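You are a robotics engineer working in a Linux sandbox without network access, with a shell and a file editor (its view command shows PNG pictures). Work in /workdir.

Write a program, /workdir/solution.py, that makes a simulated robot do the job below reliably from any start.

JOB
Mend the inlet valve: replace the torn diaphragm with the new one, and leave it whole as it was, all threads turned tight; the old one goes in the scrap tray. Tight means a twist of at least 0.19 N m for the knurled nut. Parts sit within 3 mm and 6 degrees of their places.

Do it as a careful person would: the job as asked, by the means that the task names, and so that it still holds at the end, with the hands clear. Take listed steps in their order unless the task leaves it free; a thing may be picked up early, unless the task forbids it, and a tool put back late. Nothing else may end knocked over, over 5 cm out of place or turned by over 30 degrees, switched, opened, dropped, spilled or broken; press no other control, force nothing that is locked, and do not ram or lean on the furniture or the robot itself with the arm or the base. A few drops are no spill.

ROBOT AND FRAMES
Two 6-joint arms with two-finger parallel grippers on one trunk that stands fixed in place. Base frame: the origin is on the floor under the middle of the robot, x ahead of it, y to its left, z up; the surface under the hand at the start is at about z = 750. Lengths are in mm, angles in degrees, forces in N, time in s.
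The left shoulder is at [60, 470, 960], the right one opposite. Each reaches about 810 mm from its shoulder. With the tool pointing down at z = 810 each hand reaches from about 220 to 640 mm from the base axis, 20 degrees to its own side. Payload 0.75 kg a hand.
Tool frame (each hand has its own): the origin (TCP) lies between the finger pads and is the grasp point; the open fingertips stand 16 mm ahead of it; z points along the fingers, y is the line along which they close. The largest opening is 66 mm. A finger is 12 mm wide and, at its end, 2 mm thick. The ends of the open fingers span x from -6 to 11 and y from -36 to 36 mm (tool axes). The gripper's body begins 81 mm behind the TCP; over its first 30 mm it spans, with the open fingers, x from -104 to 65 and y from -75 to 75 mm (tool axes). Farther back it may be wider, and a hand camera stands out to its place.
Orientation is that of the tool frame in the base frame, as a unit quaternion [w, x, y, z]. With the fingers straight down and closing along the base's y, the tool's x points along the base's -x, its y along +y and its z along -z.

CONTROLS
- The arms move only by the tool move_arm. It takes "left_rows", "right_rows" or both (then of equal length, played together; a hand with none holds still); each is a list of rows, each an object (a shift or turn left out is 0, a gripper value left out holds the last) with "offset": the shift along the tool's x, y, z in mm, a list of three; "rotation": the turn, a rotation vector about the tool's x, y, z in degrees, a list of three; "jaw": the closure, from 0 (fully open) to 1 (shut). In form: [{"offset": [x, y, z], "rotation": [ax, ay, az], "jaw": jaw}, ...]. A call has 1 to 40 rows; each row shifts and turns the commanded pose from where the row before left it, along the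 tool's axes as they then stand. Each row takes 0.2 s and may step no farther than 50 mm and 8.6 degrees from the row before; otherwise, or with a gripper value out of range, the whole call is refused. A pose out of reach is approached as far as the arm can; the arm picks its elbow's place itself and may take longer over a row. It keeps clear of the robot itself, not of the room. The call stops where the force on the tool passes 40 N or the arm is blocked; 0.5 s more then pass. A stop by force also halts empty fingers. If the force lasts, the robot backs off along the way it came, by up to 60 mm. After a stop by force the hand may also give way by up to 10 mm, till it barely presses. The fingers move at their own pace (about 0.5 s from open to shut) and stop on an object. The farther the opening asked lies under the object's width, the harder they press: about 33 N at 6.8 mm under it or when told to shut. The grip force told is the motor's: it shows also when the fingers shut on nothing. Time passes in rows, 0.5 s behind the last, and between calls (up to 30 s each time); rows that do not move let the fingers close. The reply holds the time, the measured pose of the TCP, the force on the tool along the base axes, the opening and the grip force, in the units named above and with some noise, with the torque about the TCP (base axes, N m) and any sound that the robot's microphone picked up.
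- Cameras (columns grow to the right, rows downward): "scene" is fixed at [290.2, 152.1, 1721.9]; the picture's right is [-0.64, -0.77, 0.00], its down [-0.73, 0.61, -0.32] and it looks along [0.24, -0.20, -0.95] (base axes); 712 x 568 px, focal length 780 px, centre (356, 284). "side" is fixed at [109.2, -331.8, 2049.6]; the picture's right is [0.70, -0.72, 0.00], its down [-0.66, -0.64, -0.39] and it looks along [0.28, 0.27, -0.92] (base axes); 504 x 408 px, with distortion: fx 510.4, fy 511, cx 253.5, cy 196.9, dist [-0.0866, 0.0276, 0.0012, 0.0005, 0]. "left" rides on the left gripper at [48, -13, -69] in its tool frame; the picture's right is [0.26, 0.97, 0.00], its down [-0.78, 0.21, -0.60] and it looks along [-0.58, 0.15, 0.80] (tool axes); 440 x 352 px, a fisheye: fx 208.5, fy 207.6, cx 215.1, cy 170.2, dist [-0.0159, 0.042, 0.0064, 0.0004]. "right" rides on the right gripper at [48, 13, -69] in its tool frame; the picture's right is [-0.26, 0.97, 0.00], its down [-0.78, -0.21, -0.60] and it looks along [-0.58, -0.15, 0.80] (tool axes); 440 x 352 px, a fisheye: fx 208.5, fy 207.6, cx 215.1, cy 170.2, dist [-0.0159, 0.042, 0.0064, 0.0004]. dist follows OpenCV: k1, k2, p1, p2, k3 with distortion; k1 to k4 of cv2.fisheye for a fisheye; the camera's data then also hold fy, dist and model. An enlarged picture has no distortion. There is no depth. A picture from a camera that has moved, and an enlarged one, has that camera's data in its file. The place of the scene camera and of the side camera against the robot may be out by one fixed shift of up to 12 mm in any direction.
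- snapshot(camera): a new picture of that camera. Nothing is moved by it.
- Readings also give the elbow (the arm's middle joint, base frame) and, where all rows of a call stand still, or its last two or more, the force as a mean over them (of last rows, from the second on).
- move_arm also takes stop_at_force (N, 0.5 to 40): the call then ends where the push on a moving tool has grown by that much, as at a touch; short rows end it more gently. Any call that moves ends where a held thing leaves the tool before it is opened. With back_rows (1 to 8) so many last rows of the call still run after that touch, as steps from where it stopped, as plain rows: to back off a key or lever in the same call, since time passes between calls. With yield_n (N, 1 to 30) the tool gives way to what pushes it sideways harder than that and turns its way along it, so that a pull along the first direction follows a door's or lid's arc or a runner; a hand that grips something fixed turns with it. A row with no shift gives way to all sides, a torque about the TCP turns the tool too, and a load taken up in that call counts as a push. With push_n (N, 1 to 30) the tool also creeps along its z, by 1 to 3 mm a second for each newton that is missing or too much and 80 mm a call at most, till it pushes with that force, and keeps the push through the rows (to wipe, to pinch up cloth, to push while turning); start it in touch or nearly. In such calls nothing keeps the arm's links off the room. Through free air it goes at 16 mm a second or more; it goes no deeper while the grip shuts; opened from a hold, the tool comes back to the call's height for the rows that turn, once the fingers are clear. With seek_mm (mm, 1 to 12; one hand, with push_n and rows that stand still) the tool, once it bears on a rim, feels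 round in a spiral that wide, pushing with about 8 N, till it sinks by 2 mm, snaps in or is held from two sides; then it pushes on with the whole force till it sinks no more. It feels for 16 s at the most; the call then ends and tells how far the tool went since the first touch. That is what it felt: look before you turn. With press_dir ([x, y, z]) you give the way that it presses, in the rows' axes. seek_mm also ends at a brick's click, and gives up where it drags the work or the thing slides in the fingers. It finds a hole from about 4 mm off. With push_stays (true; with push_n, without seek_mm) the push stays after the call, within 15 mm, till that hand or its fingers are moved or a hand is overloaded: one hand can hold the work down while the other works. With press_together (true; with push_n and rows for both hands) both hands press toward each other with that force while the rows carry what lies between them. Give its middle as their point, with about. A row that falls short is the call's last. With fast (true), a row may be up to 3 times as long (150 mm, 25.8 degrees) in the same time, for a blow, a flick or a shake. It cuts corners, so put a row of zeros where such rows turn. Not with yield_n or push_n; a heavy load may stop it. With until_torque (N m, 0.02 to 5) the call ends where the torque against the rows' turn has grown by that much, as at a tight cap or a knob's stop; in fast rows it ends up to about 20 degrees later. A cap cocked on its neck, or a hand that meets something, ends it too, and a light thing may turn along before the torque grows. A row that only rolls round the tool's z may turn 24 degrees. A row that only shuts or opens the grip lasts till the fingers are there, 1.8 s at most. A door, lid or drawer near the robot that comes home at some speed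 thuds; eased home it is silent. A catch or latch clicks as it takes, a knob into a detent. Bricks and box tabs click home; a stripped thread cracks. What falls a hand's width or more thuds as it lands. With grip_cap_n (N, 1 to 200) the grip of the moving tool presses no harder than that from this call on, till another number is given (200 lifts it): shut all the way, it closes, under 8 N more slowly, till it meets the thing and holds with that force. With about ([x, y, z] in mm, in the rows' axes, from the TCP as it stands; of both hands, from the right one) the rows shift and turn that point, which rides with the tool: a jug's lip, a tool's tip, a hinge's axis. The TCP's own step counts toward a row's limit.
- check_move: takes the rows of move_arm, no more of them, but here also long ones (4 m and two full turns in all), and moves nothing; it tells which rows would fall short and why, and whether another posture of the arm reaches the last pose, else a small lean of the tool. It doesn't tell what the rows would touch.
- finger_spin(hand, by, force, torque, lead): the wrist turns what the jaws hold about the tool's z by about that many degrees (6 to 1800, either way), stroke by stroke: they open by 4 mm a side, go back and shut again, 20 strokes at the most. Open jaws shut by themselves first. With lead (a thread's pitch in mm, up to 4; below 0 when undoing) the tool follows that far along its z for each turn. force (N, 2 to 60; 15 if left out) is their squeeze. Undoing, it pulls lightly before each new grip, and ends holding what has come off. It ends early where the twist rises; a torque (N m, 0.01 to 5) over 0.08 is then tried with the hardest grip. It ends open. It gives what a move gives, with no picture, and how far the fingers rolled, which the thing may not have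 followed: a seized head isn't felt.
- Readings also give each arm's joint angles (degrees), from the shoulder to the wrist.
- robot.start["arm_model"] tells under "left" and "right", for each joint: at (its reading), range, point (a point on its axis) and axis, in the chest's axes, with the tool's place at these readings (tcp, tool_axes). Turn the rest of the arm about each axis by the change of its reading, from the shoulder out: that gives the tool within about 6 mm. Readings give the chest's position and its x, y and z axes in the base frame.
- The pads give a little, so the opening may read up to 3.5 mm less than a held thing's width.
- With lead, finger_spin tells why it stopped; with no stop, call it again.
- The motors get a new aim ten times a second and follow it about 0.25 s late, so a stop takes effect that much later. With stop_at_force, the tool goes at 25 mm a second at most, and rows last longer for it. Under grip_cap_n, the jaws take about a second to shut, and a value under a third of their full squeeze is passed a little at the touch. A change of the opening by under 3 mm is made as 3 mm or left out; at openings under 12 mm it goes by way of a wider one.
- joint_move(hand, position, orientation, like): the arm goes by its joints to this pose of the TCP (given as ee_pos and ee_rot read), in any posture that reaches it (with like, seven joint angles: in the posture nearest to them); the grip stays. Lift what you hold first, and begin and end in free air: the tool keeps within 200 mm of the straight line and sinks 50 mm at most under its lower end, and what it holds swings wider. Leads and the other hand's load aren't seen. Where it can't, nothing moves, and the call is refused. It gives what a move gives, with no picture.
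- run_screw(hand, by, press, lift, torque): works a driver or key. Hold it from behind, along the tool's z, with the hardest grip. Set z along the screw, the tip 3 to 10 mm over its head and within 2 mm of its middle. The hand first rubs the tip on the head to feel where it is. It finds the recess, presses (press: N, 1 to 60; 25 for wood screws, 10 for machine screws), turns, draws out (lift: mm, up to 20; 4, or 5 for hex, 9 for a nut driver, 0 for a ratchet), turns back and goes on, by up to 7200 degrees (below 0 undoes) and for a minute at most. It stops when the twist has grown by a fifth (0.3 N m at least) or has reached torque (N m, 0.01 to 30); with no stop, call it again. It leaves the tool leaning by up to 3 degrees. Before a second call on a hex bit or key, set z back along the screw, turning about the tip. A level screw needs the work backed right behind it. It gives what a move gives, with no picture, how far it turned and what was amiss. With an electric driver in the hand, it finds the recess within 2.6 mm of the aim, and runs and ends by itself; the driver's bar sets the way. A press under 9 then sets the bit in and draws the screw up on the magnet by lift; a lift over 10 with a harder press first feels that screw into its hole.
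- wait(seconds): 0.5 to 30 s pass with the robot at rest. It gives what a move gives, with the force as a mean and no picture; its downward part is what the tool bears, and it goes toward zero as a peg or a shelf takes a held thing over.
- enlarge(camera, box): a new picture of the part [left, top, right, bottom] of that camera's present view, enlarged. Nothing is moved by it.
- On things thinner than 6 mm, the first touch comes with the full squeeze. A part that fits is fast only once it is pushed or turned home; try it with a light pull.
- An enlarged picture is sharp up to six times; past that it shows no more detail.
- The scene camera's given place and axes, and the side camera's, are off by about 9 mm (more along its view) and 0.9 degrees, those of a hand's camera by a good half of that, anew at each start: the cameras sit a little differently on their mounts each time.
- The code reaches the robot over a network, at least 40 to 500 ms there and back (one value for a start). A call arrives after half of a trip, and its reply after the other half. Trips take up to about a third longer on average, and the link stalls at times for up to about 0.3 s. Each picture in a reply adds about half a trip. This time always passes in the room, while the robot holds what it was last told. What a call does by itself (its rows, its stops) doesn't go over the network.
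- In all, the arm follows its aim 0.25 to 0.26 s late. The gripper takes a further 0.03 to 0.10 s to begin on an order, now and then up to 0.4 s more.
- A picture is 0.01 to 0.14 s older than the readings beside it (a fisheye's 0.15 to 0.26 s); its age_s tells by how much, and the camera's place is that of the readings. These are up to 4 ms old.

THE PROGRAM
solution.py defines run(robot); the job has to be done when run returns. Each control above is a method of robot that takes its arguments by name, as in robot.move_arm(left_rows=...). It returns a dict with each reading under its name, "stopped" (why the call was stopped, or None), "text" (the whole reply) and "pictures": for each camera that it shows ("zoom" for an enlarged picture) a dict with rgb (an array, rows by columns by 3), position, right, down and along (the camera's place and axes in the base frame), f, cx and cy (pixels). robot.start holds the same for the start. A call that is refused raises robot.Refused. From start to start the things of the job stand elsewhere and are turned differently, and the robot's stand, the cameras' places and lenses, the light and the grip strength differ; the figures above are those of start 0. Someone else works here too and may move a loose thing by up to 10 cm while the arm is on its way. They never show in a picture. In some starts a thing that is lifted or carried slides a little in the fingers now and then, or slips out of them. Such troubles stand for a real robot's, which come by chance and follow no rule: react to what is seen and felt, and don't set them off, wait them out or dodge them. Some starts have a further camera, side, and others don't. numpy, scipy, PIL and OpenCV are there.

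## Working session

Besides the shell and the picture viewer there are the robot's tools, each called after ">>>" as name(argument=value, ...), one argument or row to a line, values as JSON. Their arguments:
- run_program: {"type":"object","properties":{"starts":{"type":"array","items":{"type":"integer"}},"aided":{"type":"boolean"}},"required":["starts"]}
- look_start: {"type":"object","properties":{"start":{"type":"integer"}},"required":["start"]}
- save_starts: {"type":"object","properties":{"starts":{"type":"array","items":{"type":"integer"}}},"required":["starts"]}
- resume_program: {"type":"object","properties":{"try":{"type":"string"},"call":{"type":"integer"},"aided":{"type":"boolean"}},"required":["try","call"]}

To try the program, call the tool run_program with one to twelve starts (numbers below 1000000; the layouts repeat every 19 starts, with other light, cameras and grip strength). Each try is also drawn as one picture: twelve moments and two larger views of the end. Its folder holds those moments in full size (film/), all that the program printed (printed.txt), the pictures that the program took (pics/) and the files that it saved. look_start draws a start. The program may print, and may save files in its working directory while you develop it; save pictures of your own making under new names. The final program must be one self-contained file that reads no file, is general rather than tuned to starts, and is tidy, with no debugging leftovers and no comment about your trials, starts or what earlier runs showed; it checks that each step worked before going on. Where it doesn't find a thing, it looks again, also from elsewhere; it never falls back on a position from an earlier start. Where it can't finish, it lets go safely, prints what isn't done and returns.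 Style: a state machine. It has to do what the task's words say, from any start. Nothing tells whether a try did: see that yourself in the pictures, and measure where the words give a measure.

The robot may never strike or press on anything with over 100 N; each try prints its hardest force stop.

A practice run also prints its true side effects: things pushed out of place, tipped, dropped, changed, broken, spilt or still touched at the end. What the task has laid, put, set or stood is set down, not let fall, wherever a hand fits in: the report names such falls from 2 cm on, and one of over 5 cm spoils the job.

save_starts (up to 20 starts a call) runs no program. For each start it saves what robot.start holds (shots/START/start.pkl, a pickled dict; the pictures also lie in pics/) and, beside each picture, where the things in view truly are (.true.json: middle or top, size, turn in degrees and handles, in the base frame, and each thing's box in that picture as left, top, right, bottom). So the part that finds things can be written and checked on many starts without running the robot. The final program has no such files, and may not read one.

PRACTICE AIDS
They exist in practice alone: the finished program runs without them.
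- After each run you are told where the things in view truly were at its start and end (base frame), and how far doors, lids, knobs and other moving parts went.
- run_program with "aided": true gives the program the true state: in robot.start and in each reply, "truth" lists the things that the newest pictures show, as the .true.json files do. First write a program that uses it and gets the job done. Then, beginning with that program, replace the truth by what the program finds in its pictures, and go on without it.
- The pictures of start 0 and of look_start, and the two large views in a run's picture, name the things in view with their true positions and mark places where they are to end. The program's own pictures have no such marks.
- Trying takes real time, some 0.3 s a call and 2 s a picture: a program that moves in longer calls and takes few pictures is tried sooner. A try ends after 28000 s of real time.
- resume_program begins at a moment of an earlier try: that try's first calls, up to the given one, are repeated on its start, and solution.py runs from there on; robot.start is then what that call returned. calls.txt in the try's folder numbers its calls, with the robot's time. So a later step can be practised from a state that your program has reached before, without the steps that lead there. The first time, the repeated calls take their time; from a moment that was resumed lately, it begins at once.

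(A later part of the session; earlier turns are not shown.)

```bash
cd /workdir && cat src/c_models.py src/j_ground.py; cat exp/off.py; cat exp/dev.py
```

```text
# ---------------------------------------------------------------- the things and the gripper
# A part's origin is the middle of its foot, the board's that of its top.
# The valve's x runs along its studs to the hose barb, and the coil's socket stands out on the side of -y.

STUD = 38.0
STUD_TOP = 114.0
THREAD = 6.0   # a nut comes free this high over its seat; it climbs 1 mm a turn
PLUG = shift(y=-35.1)
ALONG_X = shift(z=25) @ turn(y=90 * DEG)

BODY = [
    block('green', 150.3, 96.1, 0, 13, 2.5, 3.3),
    block('white', 96.4, 56.5, 33, 40.8, 2.8),
    block('white', 96, 56, 13, 33, 2.8, fit=False),
    cylinder('white', 8, 48, 76, at=ALONG_X, fit=False),
    cylinder('brass', 13, -60, -48, at=ALONG_X, fit=False),
    cylinder('brass', 6, -72, -60, at=ALONG_X, fit=False),
] + [round_body('steel', [(3, 42), (3, STUD_TOP - 1.2), (2, STUD_TOP)], at=shift(x), sides=16, fit=False)
     for x in (-STUD, STUD)]
VALVE_ROOM = [block('any', 170, 115, 0, 20), block('any', 120, 60, 20, 130)]   # holds whatever may lie on the valve
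PLUNGER = [cylinder('steel', 6, 0, 26.5), cylinder('steel', 3, 26.5, 33)]
SPRING = [cylinder('copper', 5.85, 0, 12)]
BONNET = [block('black', 96.1, 50.1, 0, 7, 4.2), cylinder('black', 10, 7, 62, fit=False)]
RING = [cylinder('brass', 19, 0, 9), disc('any', 10.3, 9, fit=False)]
COIL = [
    cylinder('red', 20.55, 0, 29.5),
    block('red', 22, 34.1, 0.4, 11.5, at=shift(y=-27.05)),
    block('white', 20, 13, 11.5, 30.65, 1.2, 0.3, at=PLUG),
    disc('brass', 2, 30.65, at=PLUG @ shift(-4.5), sides=16),
    disc('brass', 2, 30.65, at=PLUG @ shift(4.5), sides=16),
]
YOKE = [block('steel', 99.9, 30, 0, 7.8, 5, 0.3), disc('black', 11.45, 7.8)]
NUT = [round_body('brass', [(11.9, 0), (12.38, 0.45), (12.38, 12.8), (11.9, 13.25)])]
TRAY_HALF = np.array([55.0, 42.5])
TRAY = [block('tray', 110, 85, 0, 22, 6)]
TRAY_FLOOR = [block('tray', 130, 105, 0, 4)]
BOARD_HALF = np.array([310.0, 115.0])
BOARD_THICKNESS = 9.0
BOARD = [block('wood', *2 * BOARD_HALF, -BOARD_THICKNESS, 0)]
TABLE_TOP = 750.0
TABLE = [block('table', 800, 1400, -20, 0, at=shift(x=550))]
STAND_EDGE = 186.0   # the plate that bears the arms overhangs the table this far
STAND = [block('any', 2 * STAND_EDGE, 1140, 795, 833)]


def diaphragm_solids(stuff):
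    return [cylinder(stuff, 19, 0.5, 4), cylinder(stuff, 9, 4, 21.6, creases=True), disc('black', 6.5, 21.6)]


def finger_solids(opening, fit=False):
    """Both fingers in the tool's frame. Each level: z, the far and the near x, and the faces' offsets."""
    levels = [(16.4, -2.05, 7.95, 0, 1.0, 1.5), (-43.6, -22.7, 18.1, 5.7, 21, 33)]
    return [Solid('finger', [[(far, side * (opening / 2 + inner), z), (near, side * (opening / 2 + inner), z),
                              (near, side * (opening / 2 + near_back), z), (far, side * (opening / 2 + far_back), z)]
                             for z, far, near, inner, far_back, near_back in levels], fit=fit) for side in (-1, 1)]


# ---------------------------------------------------------------- the free places

CELL = 4.0
XS, YS = np.arange(120, 800, CELL), np.arange(-560, 560, CELL)
PLACES = np.dstack(np.meshgrid(XS, YS, indexing='ij'))
NUT_REACH = 566.0   # how far from a shoulder the fingers still point straight down on a nut with ease
FINGER_ROOM = 36.0


def outside(pose, half, points):
    """How far level points lie outside a rectangle; below zero inside it."""
    local = (np.asarray(points)[..., :2] - pose[:2, 3]) @ levelled(pose)[:2, :2]
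    gaps = np.abs(local) - half
    return np.linalg.norm(np.maximum(gaps, 0), axis=-1) + np.minimum(gaps.max(-1), 0)


def floor_at(bench, places):
    """The height of the board or the table."""
    return bench.level - BOARD_THICKNESS * (outside(bench.board, BOARD_HALF, places) > 0)


def studs_of(valve):
    return apply(valve, [[x, 0, STUD_TOP] for x in (-STUD, STUD)])


def farther_stud(valve, arm):
    return apart(studs_of(valve), arm.chain.shoulder).max()


def find_board(snapshots, valve):
    """The board's pose, from the patch round the valve that is yellower than the table."""
    wood = np.zeros(PLACES.shape[:2], bool)
    near = apart(PLACES, valve[:3, 3]) < 350
    for snapshot in snapshots:
        seen = snapshot.layer(snapshot.features(1.0), XS, YS, valve[2, 3])
        bright = seen[..., 0] > np.percentile(seen[near, 0], 85) - 1.8
        yellow = np.uint8(np.clip(100 + 25 * seen[..., 2], 0, 255))
        split = cv2.threshold(yellow[bright & near], 0, 255, cv2.THRESH_OTSU)[0]
        wood |= bright & (yellow > split)
    wood = cv2.morphologyEx(np.uint8(wood), cv2.MORPH_OPEN, np.ones((7, 7)))
    labels = cv2.connectedComponents(cv2.morphologyEx(wood, cv2.MORPH_CLOSE, np.ones((7, 7))))[1]
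    counts = np.bincount(labels[near], minlength=2)[1:]
    patch = PLACES[labels == 1 + np.argmax(counts)]
    if len(patch) * CELL ** 2 < 2 * np.prod(BOARD_HALF):
        raise Trouble('the board is not in sight')
    middle, (length, width), angle = cv2.minAreaRect(np.float32(patch))
    pose = upright(*middle, valve[2, 3], (angle + 90 * (length < width)) * DEG)

    def misfit(trial):
        gaps = outside(trial, BOARD_HALF, PLACES[rim])
        return np.sum(np.where(wood[rim] > 0, 1, -1) * np.tanh(gaps / CELL))

    rim = np.abs(outside(pose, BOARD_HALF, PLACES)) < 40
    for size in (8, 8, 8, 4, 4, 2, 2, 1):
        steps = [upright(size * x, size * y, 0, size * yaw / 300) for x, y, yaw in np.mgrid[-1:2, -1:2, -1:2].reshape(3, -1).T]
        pose = min((pose @ step for step in steps), key=misfit)
    return pose


class Ground:
    """Where the table and the board were seen bare, and how much level room there is round each place."""

    def __init__(self, bench, snapshots):
        self.bench = bench
        gaps = outside(bench.board, BOARD_HALF, PLACES)
        self.room = np.zeros(gaps.shape)
        for surface, height in ((gaps < 0, bench.level), (gaps > 0, bench.level - BOARD_THICKNESS)):
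            bare = np.zeros(gaps.shape, bool)
            for snapshot in snapshots:
                seen = snapshot.layer(snapshot.features(1.0), XS, YS, height)
                plain = surface & (seen[..., 3] < 0.3 * EDGE_WEIGHT) & (seen[..., 0] > np.percentile(seen[gaps < 0, 0], 85) - 1.8)
                if np.sum(plain & (gaps < 80)) > 200:
                    usual = np.median(seen[plain & (gaps < 80)], axis=0)
                    bare |= plain & np.all(np.abs(seen - usual)[..., :3] < [1.1, 0.8, 0.8], axis=2)
            self.room = np.maximum(self.room, CELL * cv2.distanceTransform(np.pad(np.uint8(bare), 1), cv2.DIST_L2, 5)[1:-1, 1:-1])
        self.spots = {}

    def is_open(self, place):
        """Whether a place lies on or by the bare surfaces, rather than among what else stands on the table."""
        return apart(PLACES[self.room > 20], place).min(initial=np.inf) < 90 or outside(self.bench.board, BOARD_HALF, place) < 10

    def strays(self, snapshots, part):
        """The places on the bare surfaces where all pictures show something unknown, the likeliest for a lost part first."""
        bench = self.bench
        points = np.dstack([PLACES, floor_at(bench, PLACES) + 5])
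        least = np.full(self.room.shape, np.inf)
        for snapshot in snapshots:
            eye, seen = snapshot.camera[:3, 3], snapshot.layer(snapshot.features(1.0), XS, YS, points[..., 2])
            known = bench.meets(eye, points.reshape(-1, 3) - eye)[1].reshape(least.shape) > STUFF_NAMES.index('table')
            dark = seen[..., 0] < np.percentile(seen[self.room > 0, 0], 85) - 3.0
            hidden = cv2.dilate(cv2.morphologyEx(np.uint8(dark), cv2.MORPH_OPEN, np.ones((4, 4))) | known, np.ones((7, 7)))
            least = np.minimum(least, np.where(hidden, np.inf, seen[..., 3] / EDGE_WEIGHT))
        bare = (self.room > CELL) | (outside(bench.board, BOARD_HALF, PLACES) < -15)
        count, labels = cv2.connectedComponents(cv2.erode(np.uint8(bare & np.isfinite(least) & (least > 0.5)), np.ones((2, 2))))
        patches = [points[labels == label] for label in range(1, count)]
        cells = np.pi * (part.size / CELL) ** 2
        patches.sort(key=lambda patch: abs(np.log(len(patch) / cells)) + apart(patch[0], part.local[:3, 3]) / 120)
        return [patch.mean(0) for patch in patches if len(patch) > 5 and self.is_open(patch.mean(0))]

    def best_spot(self, part, arms, valves):
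        """A place for a part that the arms reach, clear of the valve at each of some poses; None where there is none."""
        bench = self.bench
        own = max(part.radius, FINGER_ROOM)
        others = [(other.radius, other.local[:3, 3]) for other in bench.lying() if other is not part]
        others += [(other.radius, spot[:3, 3]) for other, spot in self.spots.items() if other is not part]
        lack = 4 * np.maximum(part.radius + 10 - self.room, 0)
        cost = 0.5 * np.maximum(part.radius + 30 - self.room, 0) + 0.1 * apart(PLACES, valves[0][:3, 3])
        weight, margin = (0.9, 165) if part is bench.yoke else (0.4, 115)   # the yoke leaves the hand no choice of turn
        cost += weight * np.maximum(STAND_EDGE + margin - PLACES[..., 0], 0)
        for radius, place in others:
            lack += np.maximum(own + max(radius, FINGER_ROOM) + 8 - apart(PLACES, place), 0)
        for arm in arms:
            reach = apart(PLACES, arm.chain.shoulder)
            lack += np.maximum(reach - 560, 0) + np.maximum(250 - reach, 0)
            cost += 0.3 * np.maximum(np.abs(reach - 410) - 70, 0)
        for stud in np.vstack([studs_of(valve) for valve in valves]):
            lack += np.maximum(part.radius + 80 - apart(PLACES, stud), 0)
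            cost += np.maximum(145 - apart(PLACES, stud), 0)
        best = np.unravel_index(np.argmin(cost + 10 * lack), cost.shape)
        return shift(*PLACES[best], floor_at(bench, PLACES[best])) if lack[best] < 25 else None

    def reserve(self, part, arms, valves):
        spot = self.best_spot(part, arms, valves)
        if spot is None:
            raise Trouble(f'there is no free place for the {part.name}')
        self.spots[part] = spot
        return spot

    def slide_for(self, arm):
        """The pose nearest to the valve's own at which an arm reaches both nuts and nothing is in the way."""
        bench, valve = self.bench, self.bench.survey.valve
        rim = apply(valve, [[x, y, 0] for x in np.linspace(-76, 76, 9) for y in np.linspace(-48, 48, 7)])[:, :2]
        slides = np.mgrid[-130:131:5, -130:131:5].reshape(2, -1).T
        reach = apart(studs_of(valve)[:, :2] + slides[:, None], arm.chain.shoulder).max(1)
        cost = np.linalg.norm(slides, axis=1) + 3 * np.maximum(reach - NUT_REACH, 0) + 20 * np.maximum(reach - NUT_REACH - 10, 0)
        outward = unit((valve[:3, 3] - arm.chain.shoulder)[:2])
        cost += 2 * np.maximum(np.abs(slides @ [-outward[1], outward[0]]) - 0.15 * np.abs(slides @ outward) - 3, 0)
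        cost += 3 * np.maximum(outside(bench.board, BOARD_HALF, rim + slides[:, None]).max(1) - 8, 0)
        for part in bench.lying():
            half = TRAY_HALF if part is bench.tray else np.full(2, 0.85 * part.radius)
            gaps = np.min([outside(part.local, half, rim + share * slides[:, None]) for share in (0.4, 0.7, 1)], axis=(0, 2))
            wanted = min(10, outside(part.local, half, rim).min())
            cost += np.minimum(10 * np.maximum(wanted - gaps, 0), 60 if part is bench.new else np.inf)
        if farther_stud(valve, arm) < NUT_REACH + 6:
            return valve
        return shift(*slides[np.argmin(cost)]) @ valve
# offline: gives all src + dev names, and ld(path)
import glob,os
os.environ['OMP_NUM_THREADS']='1'
_n=__name__; __name__='<run_path>'
for _f in sorted(glob.glob('/workdir/src/[a-z]_*.py'))+['/workdir/exp/dev.py']: exec(compile(open(_f).read(),_f,'exec'))
def ld(p): reg(); return pickle.load(open(p,'rb'))
def overlay(pic,scene,scale=2,col=(255,0,255),only=99):
    v=View(pic); im=cv2.resize(pic['rgb'],None,fx=scale,fy=scale,interpolation=cv2.INTER_CUBIC)
    for i,(m,p) in enumerate(scene[:only]):
        import copy
        mm=[copy.copy(s) for s in m]
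        for s in mm: s.fit=True
        e=Edges(v,mm,p,[x for j,x in enumerate(scene) if j!=i],spacing=3,guard=1.0)
        for q in (v.project(apply(p,e.points))+.5)*scale-.5: cv2.circle(im,(int(round(q[0]*8)),int(round(q[1]*8))),5,col,-1,cv2.LINE_AA,3)
    return im
def sheet(ims,path,cols=3):
    h=max(i.shape[0] for i in ims); w=max(i.shape[1] for i in ims); rows=-(-len(ims)//cols); o=np.zeros((rows*h,cols*w,3),np.uint8)
    for k,i in enumerate(ims): o[k//cols*h:k//cols*h+i.shape[0],k%cols*w:k%cols*w+i.shape[1]]=i
    cv2.imwrite(path,o[...,::-1])
def geofit(obs,build,P,free,iters=3,width=2.0,fixpose=False,verbose=True):
    """obs: list of dict(view,pose,others,key,prior,guess); build(P,key)->solids"""
    for it in range(iters):
        keys={o['key'] for o in obs}
        base={k:build(P,k) for k in keys}
        pert={n:{k:build({**P,n:P[n]+0.05},k) for k in keys} for n in free}
        H=np.zeros((len(free),)*2);g=np.zeros(len(free));store=[];res=[]
        for o in obs:
            v=o['view'];S=base[o['key']]; e=Edges(v,S,o['pose'],o['others'])
            if len(e.points)<10: store.append(None); continue
            px,J=edge_slopes(v,e,o['pose']); off,w=edge_offsets(v,e,px,width*1.5)
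            w=np.minimum(w/0.4,1)/(1+(off/width)**2)**2/1.5**2; res.append(off[w>0.1])
            G=np.zeros((len(px),len(free))); si=e.origin[:,0].astype(int)
            for j,n in enumerate(free):
                for s in np.unique(si):
                    m=si==s; C=pert[n][o['key']][s].corners; a=C[e.origin[m,1].astype(int)]; b=C[e.origin[m,2].astype(int)]
                    G[m,j]=np.sum((a+e.origin[m,3:4]*(b-a)-e.points[m])*J[m,:3],1)/0.05
            F=np.linalg.inv(o['prior']); A=J.T@(w[:,None]*J)+F; B=J.T@(w[:,None]*G); a=J.T@(w*off)-F@to_vector(inv(o['guess'])@o['pose'])
            Ai=np.linalg.inv(A); H+=G.T@(w[:,None]*G)-B.T@Ai@B; g+=G.T@(w*off)-B.T@Ai@a; store.append((Ai,B,a))
        H+=np.eye(len(free))*1.0
        d=np.linalg.solve(H,g)
        for n,x in zip(free,d): P[n]+=x
        for o,s in zip(obs,store):
            if s: o['pose']=o['pose']@from_vector(s[0]@(s[2]-s[1]@d))
    sd=np.sqrt(np.diag(np.linalg.inv(H)))
    if verbose: print('med res %.2f'%np.median(np.abs(np.concatenate(res))),' '.join('%s=%.2f(%.2f)'%(n,P[n],s) for n,s in zip(free,sd)))
def pic_of(s): return {**s['pic'],'rgb':cv2.imdecode(s['jpg'],1)}
def show(run,ids,cols=4,scale=.75):
    S=ld(f'/workdir/runs/{run}/shots.pkl')
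    ims=[cv2.resize(overlay(pic_of(S[i]),[(S[i]['solids'],S[i]['fit'].pose)]+list(S[i]['others']),1,only=1),None,fx=scale,fy=scale,interpolation=cv2.INTER_AREA) for i in ids]
    for i,im in zip(ids,ims): cv2.putText(im,str(i),(3,14),0,.5,(0,255,0),1)
    sheet(ims,'/tmp/o.png',min(cols,len(ims))); return S
def moves(run,step=3):
    S=ld(f'/workdir/runs/{run}/shots.pkl'); last=None; out=[]
    for i,s in enumerate(S):
        b=[t for t in s['truth'] or [] if 'body' in t['name']]
< truncated lines 261-322 >
...T['fit'],LAST['guess'],LAST['prior']))
_wrap(Arm,'settle',lambda s,r,*a,**k:tr('  settle',r.round(1)))
_wrap(Arm,'poise',lambda s,r,pose,*a,**k:tr('  poise',pose_gap(s.chain.pose(s.swung(s.angles,pose[2,3])+s.offsets),pose)[:2].round(1),'up %.1f'%(s.tool[2,3]-pose[2,3]),'elbow %.0f'%(s.angles[2]/DEG)))
_wrap(Arm,'dip',lambda s,r,h:tr('  dip lag %.1f'%(s.tool[2,3]-h),'F %.1f'%s.force[2]))
_wrap(Arm,'sink',lambda s,r,pose,*a,**k:tr('  sink left %.1f'%r,pose_gap(pose,s.tool)[:2].round(1),'F %.1f'%s.force[2]))
_wrap(Arm,'open_to',lambda s,r,o,**k:tr('  jaw',o,s.opening))
_wrap(Arm,'roll_to',lambda s,r,*a,**k:tr('  roll %.0f lag %.1f Mz %.2f op %.1f'%(s.angles[5]/DEG,(s.aim[5]-s.angles[5])/DEG,s.moment[2],s.opening)) if s.opening<30 else 0)
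_wrap(Arm,'shove',lambda s,r,f,*a:tr('  shove',f.round(),s.tool[:3,3].round(1),s.force.round(),'yaw %.1f'%(yaw_of(s.tool)/DEG)))
_wrap(Hand,'nut_height',lambda s,r,nut:tr('  height',None if r is None else round(r,1),'count %.1f'%(inv(nut.seat)@nut.local)[2,3]))
_wrap(Part,'judge_seat',lambda p,r:tr('  sits',r,LAST['miss']),lambda p:LAST.update(miss=(to_vector(inv(p.seat)@p.local)/U).round(1)))
_wrap(Hand,'coil_turn',lambda s,r:tr('  coil turn %.1f'%(yaw_of(s.bench.coil.local)/DEG)))
_wrap(Hand,'spring_shows',lambda s,r:tr('  spring_shows',r))
_wrap(Hand,'calibrate',lambda s,r:tr('CAL',s.arm.name,(s.arm.offsets/DEG).round(1),s.arm.mount[:3,3].round(1),'sag',(s.arm.sag/DEG).round(1)))
_wrap(Ground,'reserve',lambda s,r,p,*a:tr('  spot',p.name,r[:3,3].round()))
_wrap(Hand,'drag',lambda s,r,t:tr('  dragged',(to_vector(inv(t)@s.survey.valve)/U).round(1)),lambda s,t:tr('DRAG',s.survey.valve[:3,3].round(),t[:3,3].round()))
_wrap(Hand,'comes_free',lambda s,r:tr('  free',r))
_wrap(Hand,'twist',lambda s,r,*a:tr('  felt %.2f'%r))
for _n in('pick','set_down','insert','unscrew','run_down','twist','examine'):
    _wrap(Hand,_n,None,lambda s,p,*a,_n=_n,**k:tr(_n.upper(),s.arm.name,p.name,'t %.0f'%s.arm.robot.t))
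def _ov(s,r): reg(); pickle.dump(r,open('overview%d.pkl'%CUR['link'].n,'wb'))
_wrap(Job,'overview',lambda s,r:_ov(s,r))
_wrap(Hand,'scan',lambda s,r,p:_ov(s,r))
_wrap(Ground,'strays',lambda s,r,*a:CUR and tr('  strays',[p.round().tolist() for p in r]))
def at(job,state): job.state=state; return job
def _pose(p): return '%s lean %.0f yaw %.0f'%(p[:3,3].round(),lean_of(p)/DEG,yaw_of(p)/DEG)
EXAMS=[]
def _gs(s,r,snap,part,place): EXAMS.append(dict(part=part.name,place=place,guesses=r,first=[g.pose for g in r],views=[],call=CUR['link'].n,snap=snap,truth=CUR['link'].last.get('truth')))
_wrap(Bench,'guesses',_gs)
def _gt(g,r,view,cam,scenery):
    g.fits=getattr(g,'fits',[])+[LAST['fit']]
    e=EXAMS[-1] if EXAMS else None
    if e and g is e['guesses'][-1]:
        e['views'].append(dict(pic=view.pic,jpg=view.jpg,cam=cam,others=scenery))
        tr('  exam#%d'%(len(EXAMS)-1),'; '.join('%d/%.2f/L%.0f%s'%(g.merit,g.fits[-1].share,lean_of(g.pose)/DEG,'-'+g.pile[1].name[:2] if g.pile[1] else '') for g in sorted(e['guesses'],key=lambda g:-g.merit)[:3]))
_wrap(Guess,'test',_gt)
_wrap(Guess,'refined',lambda g,r,s:CUR and tr('  refined %d -> %d'%(g.merit,r.merit),_pose(r.pose)))
_wrap(Bench,'accept',lambda s,r,g:tr('FOUND',g.part.name,_pose(s.pose(g.part)),'on',getattr(g.part.host,'name',g.part.host and 'valve'),'%d %.2f'%(g.merit,g.trust)))
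_wrap(Hand,'best_pinch',lambda s,r,p:tr('  pinch',s.arm.name,'%.1f'%r[0],r[1] is not None and 'lean %.0f slant %.0f'%(lean_of(r[1]@DOWN)/DEG,lean_of(p.local@r[1]@DOWN)/DEG)))
_play=Arm.play
def _logged(self,aims,jaw=None,*a,**o):
    q0,a0=self.angles,self.aim; r=_play(self,aims,jaw,*a,**o); LOG.append((self.name,q0,a0,self.angles,self.aim,self.force,self.moment,len(aims),self.aim_known,self.robot.n)); return r
Arm.play=_logged
_print=print
def print(*a):
    _print(*a,'@%d'%CUR['link'].n if CUR else '')
    if CUR: tr('PRINT',*a)
def save(job,name):
    reg(); keep=job.setbacks; job.setbacks=None; eyes=job.cameras+[h.arm for h in job.hands]; views=[e.view for e in eyes]
    for e in eyes: e.view=None
    pickle.dump(job,open(name+'.pkl','wb')); job.setbacks=keep
    for e,v in zip(eyes,views): e.view=v
def dump():
    open('trace.txt','w').write('\n'.join(TRACE)+'\n'); reg(); pickle.dump(SHOTS,open('shots.pkl','wb')); pickle.dump(LOG,open('log.pkl','wb')); pickle.dump([{**e,'guesses':[dict(pose=g.pose,fits=getattr(g,'fits',[]),merit=g.merit,solids=g.pile[0]) for g in e['guesses']]} for e in EXAMS],open('exams.pkl','wb'))
def begin(robot):
    CUR['link']=Link(robot); return Job(CUR['link'])
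def load(robot,path):
    reg(); job=pickle.load(open(path,'rb')); link=CUR['link']=job.worker.arm.robot; link.__init__(robot,link.n); job.setbacks=(Trouble,robot.Refused)
    fresh=Bench(job.survey); b=job.bench
    for h in job.hands: h.arm.__dict__.setdefault('berth',0.0)
    if not hasattr(b,'ring'):
        b.ring=copy.copy(fresh.ring); b.ring.host=b.bonnet; b.stack=[b.new,b.bonnet,b.ring,b.coil,b.yoke]; b.parts=[b.ring,b.spring,b.plunger,b.old,b.new]+b.upper+[b.tray]
    for p,q in zip(job.bench.parts,fresh.parts):
        p.__dict__.setdefault('lost',False); p.__dict__.setdefault('origin',None)
        p.__dict__.update({k:v for k,v in q.__dict__.items() if k not in('host','local','lost','origin','seated','losses')}); p.__dict__.setdefault('losses',0)
        p.holders=[job.bench.parts[fresh.parts.index(h)] if h in fresh.parts else h for h in q.holders]
    return job
def drive(job,until='done'):
    try:
        while job.state not in('done',until):
            tr('=== STATE',job.state,'t %.0f'%CUR['link'].t); save(job,'s%04d_%s'%(CUR['link'].n,job.state)); job.step(); dump()
        save(job,'s%04d_%s'%(CUR['link'].n,job.state))
        if job.state=='done': job.leave(); job.report()
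    except Exception as e:
        tb=traceback.extract_tb(e.__traceback__); print('CRASH',repr(e)[:200],' < '.join('%s:%d'%(f.name,f.lineno) for f in tb[::-1]))
    dump()
def spill(job,plan):
    """plan: list of (name, tilt deg about tool y, (dx,dy,dz)); lets the part fall on its first carry"""
    go=Hand.go
    def g(s,pose,jaw=None):
        part=s.bench.held_by(s.arm); arm=s.arm
        if part and plan and plan[0][0] in part.name and job.state!='recover' and lean_of(s.tool_for(part,DOWN))<10*DEG and not CUR.get('bringing'):
            _,tilt,d=plan.pop(0); arm.rise(s.cruising_height(),20.0)
            goal=shift(*d)@arm.tool
            ok=[goal@turn(z=z*DEG)@turn(y=tilt*DEG) for z in(0,30,-30,60,-60,90,-90,130,-130,180)]
            ok=[t for t in ok if arm.reaches(t,25) and np.all(np.abs(arm.angles_for(t)[3:5])<np.radians([120,115]))]
            arm.travel(ok[0] if ok else arm.eased(goal)); tr('SPILL',part.name,tilt,d,_pose(s.bench.pose(part)))
            arm.open_to(min(arm.opening+14,66)); arm.play([arm.aim]*3); arm.travel(arm.eased(goal)); arm.open_to(0); raise Trouble('spilt '+part.name)
        go(s,pose,jaw)
    Hand.go=g
    br=Job.bring
    def b(*a):
        CUR['bringing']=1
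        try: br(*a)
        finally: CUR['bringing']=0
    Job.bring=b; globals()['TRIES']=5
    return job
def drill(job,plan):
    """spill each part from the ground, find it and stand it up"""
    todo=[]; spill(job,todo)
    for item in plan:
        part=[p for p in job.bench.parts if item[0] in p.name][0]; todo[:]=[item]; job.state=job.interrupted='build_up'; t0=CUR['link'].n
        if part in job.bench.nuts: job.bench.parts[:2]=job.bench.parts[1::-1]
        try:
            try: job.use(job.worker).pick(part); job.worker.go(job.worker.arm.tool)
            except Trouble as t: tr('TROUBLE',t); job.state='recover'
            job.recover()
            for p in job.bench.lying():
                if p in(part,job.bench.plunger,job.bench.spring): job.bring(p,job.worker)
            print(item,'ok',_pose(part.local),'from',t0)
        except job.setbacks as t:
            print(item,'FAILED',t,'from',t0); job.leave()
        except Exception as e:
            tb=traceback.extract_tb(e.__traceback__); print('CRASH',repr(e)[:200],' < '.join('%s:%d'%(f.name,f.lineno) for f in tb[::-1])); break
        dump()
    job.leave(); job.worker.scan(job.survey.valve[:3,3]+[-60,-80,0]); dump()
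def where(job,tag):
    l=CUR['link']
    for cam in [c.name for c in job.cameras]+['left','right']:
        r=l.snapshot(camera=cam)
        _print(tag,cam,[(t['name'],t.get('centre'),t.get('size')) for t in r.get('truth') or [] if 'spring' in t['name'] or 'bonnet' in t['name']])
def corner(job,plan):
    """lay the yoke by the stand with an end grip, then fetch it"""
    h,b=job.worker,job.bench; y=b.yoke; job.state=job.interrupted='build_up'
    for x,yy,yaw in plan:
        t0=CUR['link'].n
        try:
            goal=upright(x,yy,floor_at(b,np.array([x,yy])),yaw*DEG); best=None
            here=y.local; y.local=goal; g=h.best_pinch(y)[1]; y.local=here
            best=(np.inf,) if g is None else min([(h.effort(here@turn(z=f)@g)+h.hindrance(y,turn(z=f)@g),turn(z=f)@g,goal@turn(z=f)) for f in (0,np.pi)],key=lambda c:c[0])
            if CUR.get('dry'): print(x,yy,yaw,best[0],g is not None and (apply(g,[0,0,PINCH])[0],lean_of(g@DOWN)/DEG)); continue
            if not np.isfinite(best[0]): print('cannot lay',x,yy,yaw); continue
            job.use(h).pick(y,best[1]); tool=lambda:h.tool_for(y,best[2])
            h.go_over(tool()); h.arm.step_to(shift(z=30)@tool()); h.check_load(y); h.arm.settle(shift(z=10)@tool(),2,2.5,3); h.arm.sink(shift(z=-3)@tool()); h.let_go(y,None)
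            b.lose(y); job.state='recover'; job.recover(); print('found',_pose(y.local),'at hand',h.has_at_hand(y))
            job.bring(y,h); print((x,yy,yaw),'ok',_pose(y.local),'from',t0)
        except job.setbacks as t:
            print((x,yy,yaw),'FAILED',t,'from',t0); job.leave()
        dump()
    job.state='build_up'
    return job
def endgrip(job,plan):
    h,y=job.worker,job.bench.yoke
    for along,lean in plan:
        t0=CUR['link'].n
        g=h.handiest([turn(z=f)@shift(along)@h.grasp_on(y,w,(lean if w else -lean)*DEG) for f in (0,np.pi) for w in (0,np.pi)],lambda g:h.effort(y.local@g)+h.hindrance(y,g))
        try: h.pick(y,g); h.set_down(y,job.spot_for(y)); print((along,lean),'ok',_pose(y.local),'from',t0)
        except job.setbacks as t: print((along,lean),'FAILED',t,'from',t0); job.leave()
        dump()
    return job
def probe(robot):
    job=load(robot,'/workdir/runs/065_start166/s0500_strip.pkl'); hand=job.worker; arm=hand.arm; b=job.bench
    grasp=hand.best_pinch(b.bonnet)[1]; pose=b.pose(b.bonnet)@grasp
    hand.go_over(pose@shift(z=-52),48); arm.step_to(pose@shift(z=-52))
    def ask(p):
        s=to_vector(inv(arm.chain.pose(arm.aim))@arm.chain.pose(arm.angles_for(p)))
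        return arm.robot.check_move(right_rows=[{'offset':s[:3].tolist(),'rotation':np.degrees(s[3:]).tolist()}])
    r=ask(pose); _print('CHECK',{k:v for k,v in r.items() if 'left' not in k and 'right' not in k})
    r=ask(shift(x=80)@pose); _print('CHECK',r['text'])
    arm.step_to(pose@shift(z=-24)); r=CUR['link'].last; _print(list(r)); _print(r['text'][:500])
def probe2(robot):
    job=begin(robot); rng=np.random.default_rng(1); out=[]
    for hand in job.hands: hand.park()
    for hand,count in zip(job.hands,(1100,300)):
        arm=hand.arm; arm.travel(upright(380,200*arm.sign,1000)@DOWN); arm.fix_aim(); n=0
        while n<count:
            way=rng.uniform(0,2*np.pi); lean=rng.choice([0,rng.uniform(0,42),rng.uniform(25,42)])*DEG
            p=shift(rng.uniform(190,340),arm.sign*rng.uniform(-150,600),rng.choice([765,790,rng.uniform(760,960)]))@turn(lean*np.cos(way),lean*np.sin(way))@turn(z=rng.uniform(0,2*np.pi))@DOWN
            if not arm.reaches(p,18): continue
            n+=1; goal=arm.angles_for(p); over=arm.swung(goal,p[2,3]+120)
            poses=[arm.chain.pose(a) for a in list(np.linspace(arm.aim,over,5))+[goal]]
            steps=[to_vector(inv(a)@b) for a,b in zip(poses,poses[1:])]
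            try: t=robot.check_move(**{arm.name+'_rows':[{'offset':s[:3].tolist(),'rotation':np.degrees(s[3:]).tolist()} for s in steps]})['text']
            except robot.Refused as e: t='REFUSED '+str(e)
            out.append((arm.name,p,goal,t))
        hand.park()
    pickle.dump(out,open('probe.pkl','wb'))
def butter(job,count,span=16):
    """practice only: let parts fall at random moments of some carries"""
    link=CUR['link']; rng=np.random.default_rng([int(abs(v)*10) for v in link.start['right_ee_pos']+link.start['right_wrist_force']])
    picks=set(rng.choice(span,count,replace=False).tolist()); st=dict(n=-1,left=None)
    def taken(s,r,part):
        st['n']+=1; st['left']=int(rng.choice(4,p=[0.05,0.15,0.35,0.45])) if st['n'] in picks else None
    _wrap(Hand,'take',taken)
    def move(**kw):
        call=Link.__getattr__(link,'move_arm'); key=next(k for k in kw if k.endswith('_rows'))
        arm=next(h.arm for h in job.hands if key.startswith(h.arm.name)); part=job.bench.held_by(arm)
        if part is None or st['left'] is None: return call(**kw)
        st['left']-=1
        if st['left']>=0: return call(**kw)
        st['left']=None; k=int(rng.integers(min(len(kw[key]),8))); rows=[dict(r) for r in kw[key][:k+3]]
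        rows[k]['jaw']=float(np.clip(1-(arm.opening+9)/66,0,1)); call(**{key:rows})
        r=dict(call(**{key:[{'jaw':1.0}]})); r['stopped']='drill: the held thing left the tool'
        arm.read(r); print('DRILL',part.name,job.bench.pose(part)[:3,3].round())
        return r
    link.move_arm=move
    return job
_tp=tumbled_poses
def tumbled_poses(part,solids,sights,place,reach):
    r=_tp(part,solids,sights,place,reach)
    if CUR:
        tr('  tumbled',part.name,'; '.join('%s L%.0f'%((apply(p,part.middle)-place+[0,0,75]).round(),lean_of(p)/DEG) for p in r[:3])); reg()
        pickle.dump((part.name,place,[({**v.pic,'rgb':cv2.imdecode(v.jpg,1)},c,o) for v,c,o in sights],CUR['link'].last.get('truth')),open('tumbled%d.pkl'%CUR['link'].n,'wb'))
    return r
def perch(job,count):
    """practice only: let some parts fall over the valve"""
    link=CUR['link']; rng=np.random.default_rng([int(abs(v)*10) for v in link.start['right_ee_pos']+link.start['right_wrist_force']])
    menu=[('take_off_nuts','knurled nut'),('strip','yoke'),('strip','coil'),('strip','bonnet'),('take_out_old','torn diaphragm'),('build_up','bonnet'),('build_up','coil'),('build_up','yoke'),('run_nuts_down','knurled nut')]
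    todo=[menu[i] for i in rng.choice(len(menu),count,replace=False)]; go=Hand.go
    def g(s,pose,jaw=None):
        part=s.bench.held_by(s.arm); arm=s.arm
        if part and (job.state,part.name) in todo:
            todo.remove((job.state,part.name)); v=s.survey.valve; d=rng.uniform([-45,-25],[45,25])
            goal=rigid(arm.tool[:3,:3],np.r_[apply(v,[*d,0])[:2],s.cruising_height()])
            go(s,goal); print('DRILL',part.name,d.round()); arm.open_to(min(arm.opening+14,66)); arm.play([arm.aim]*3); arm.open_to(0); raise Trouble('dropped')
        go(s,pose,jaw)
    Hand.go=g; globals()['TRIES']=6
    return job
```

```bash
cd /workdir && for s in 114 115 119 122 123 124; do echo "== $s"; ls runs/074_start$s/*.pkl | xargs -n1 basename | grep '^s0\|^s1' | tr '\n' ' '; echo; head -c 900 runs/074_start$s/printed.txt; done
```

```text
== 114
s0000_find_valve.pkl s0007_look_round.pkl s0070_plan.pkl s0115_bring_near.pkl s0152_take_off_nuts.pkl s0334_strip.pkl s0376_recover.pkl s0413_recover.pkl s0413_strip.pkl s0457_recover.pkl s0457_strip.pkl s0482_recover.pkl s0482_strip.pkl s0508_recover.pkl s0508_strip.pkl s0552_recover.pkl s0552_strip.pkl s0596_strip.pkl s0598_done.pkl 
DRILL coil [-12.  11.] @373
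strip: dropped @376
strip: no hand gets at the coil @413
strip: no hand gets at the coil @457
strip: no hand gets at the coil @482
strip: no hand gets at the coil @508
strip: no hand gets at the coil @552
strip: no hand gets at the coil @596
Not done: the new diaphragm is not fitted; the bonnet is not fitted; the spacer ring is not fitted; the coil is not fitted; the yoke is not fitted; the nuts are not tightened; the torn diaphragm is not in the scrap tray; strip was given up. @598
== 115
s0000_find_valve.pkl s0007_look_round.pkl s0069_plan.pkl s0113_bring_near.pkl s0113_take_off_nuts.pkl s0288_strip.pkl s0306_recover.pkl s0343_recover.pkl s0343_strip.pkl s0368_recover.pkl s0368_strip.pkl s0393_recover.pkl s0393_strip.pkl s0418_recover.pkl s0418_strip.pkl s0443_recover.pkl s0443_strip.pkl s0468_strip.pkl s0470_done.pkl 
DRILL yoke [ 20. -21.] @303
strip: dropped @306
strip: no hand gets at the yoke @343
strip: no hand gets at the yoke @368
strip: no hand gets at the yoke @393
strip: no hand gets at the yoke @418
strip: no hand gets at the yoke @443
strip: no hand gets at the yoke @468
Not done: the new diaphragm is not fitted; the bonnet is not fitted; the spacer ring is not fitted; the coil is not fitted; the yoke is not fitted; the nuts are not tightened; the torn diaphragm is not in the scrap tray; strip was given up. @470
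== 119
s0000_find_valve.pkl s0012_look_round.pkl s0074_plan.pkl s0119_bring_near.pkl s0144_take_off_nuts.pkl s0324_strip.pkl s0401_check_spring.pkl s0406_move_plunger.pkl s0439_take_out_old.pkl s0457_recover.pkl s0492_recover.pkl s0492_take_out_old.pkl s0518_take_out_old.pkl s0551_build_up.pkl s0657_recover.pkl s0692_build_up.pkl s0692_recover.pkl s0727_build_up.pkl s0727_recover.pkl s0752_build_up.pkl s0752_recover.pkl s0787_build_up.pkl s0787_recover.pkl s0822_build_up.pkl s0822_recover.pkl s0847_build_up.pkl s0849_done.pkl 
DRILL torn diaphragm [-32.  -7.] @454
take_out_old: dropped @457
take_out_old: no hand gets at the torn diaphragm @492
DRILL coil [-29.  20.] @654
build_up: dropped @657
build_up: no hand gets at the coil @692
build_up: no hand gets at the coil @727
build_up: no hand gets at the coil @752
build_up: no hand gets at the coil @787
build_up: no hand gets at the coil @822
build_up: no hand gets at the coil @847
Not done: the coil is not fitted; the yoke is not fitted; the nuts are not tightened; the torn diaphragm is not in the scrap tray; build_up was given up. @849
== 122
s0000_find_valve.pkl s0009_look_round.pkl s0073_plan.pkl s0120_bring_near.pkl s0178_take_off_nuts.pkl s0367_strip.pkl s0385_recover.pkl s0422_recover.pkl s0422_strip.pkl s0447_recover.pkl s0447_strip.pkl s0472_recover.pkl s0472_strip.pkl s0497_recover.pkl s0497_strip.pkl s0522_recover.pkl s0522_strip.pkl s0547_strip.pkl s0549_done.pkl 
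DRILL yoke [25. 15.] @382
strip: dropped @385
strip: no hand gets at the yoke @422
strip: no hand gets at the yoke @447
strip: no hand gets at the yoke @472
strip: no hand gets at the yoke @497
strip: no hand gets at the yoke @522
strip: no hand gets at the yoke @547
Not done: the new diaphragm is not fitted; the bonnet is not fitted; the spacer ring is not fitted; the coil is not fitted; the yoke is not fitted; the nuts are not tightened; the torn diaphragm is not in the scrap tray; strip was given up. @549
== 123
s0000_find_valve.pkl s0007_look_round.pkl s0069_plan.pkl s0112_bring_near.pkl s0172_take_off_nuts.pkl s0354_strip.pkl s0374_recover.pkl s0399_recover.pkl s0399_strip.pkl s0424_recover.pkl s0424_strip.pkl s0449_recover.pkl s0449_strip.pkl s0474_recover.pkl s0474_strip.pkl s0499_recover.pkl s0499_strip.pkl s0524_strip.pkl s0526_done.pkl 
DRILL yoke [-21.  22.] @371
strip: dropped @374
strip: no hand gets at the yoke @399
strip: no hand gets at the yoke @424
strip: no hand gets at the yoke @449
strip: no hand gets at the yoke @474
strip: no hand gets at the yoke @499
strip: no hand gets at the yoke @524
Not done: the new diaphragm is not fitted; the bonnet is not fitted; the spacer ring is not fitted; the coil is not fitted; the yoke is not fitted; the nuts are not tightened; the torn diaphragm is not in the scrap tray; strip was given up. @526
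== 124
s0000_find_valve.pkl s0007_look_round.pkl s0069_plan.pkl s0113_bring_near.pkl s0149_take_off_nuts.pkl s0345_strip.pkl s0423_check_spring.pkl s0428_move_plunger.pkl s0463_take_out_old.pkl s0483_recover.pkl s0519_take_out_old.pkl s0547_build_up.pkl s0637_recover.pkl s0834_build_up.pkl s0834_recover.pkl s1018_build_up.pkl s1018_recover.pkl s1196_build_up.pkl s1196_recover.pkl s1378_build_up.pkl s1378_recover.pkl s1449_build_up.pkl s1449_recover.pkl s1630_build_up.pkl s1632_done.pkl 
DRILL torn diaphragm [-19.   5.] @480
take_out_old: dropped @483
DRILL coil [-12.  -5.] @634
build_up: dropped @637
build_up: no hand gets at the coil @834
build_up: no hand gets at the coil @1018
build_up: no hand gets at the coil @1196
build_up: no hand gets at the coil @1378
build_up: no hand gets at the coil @1449
build_up: no hand gets at the coil @1630
Not done: the coil is not fitted; the yoke is not fitted; the nuts are not tightened; the torn diaphragm is not in the scrap tray; build_up was given up. @1632
```

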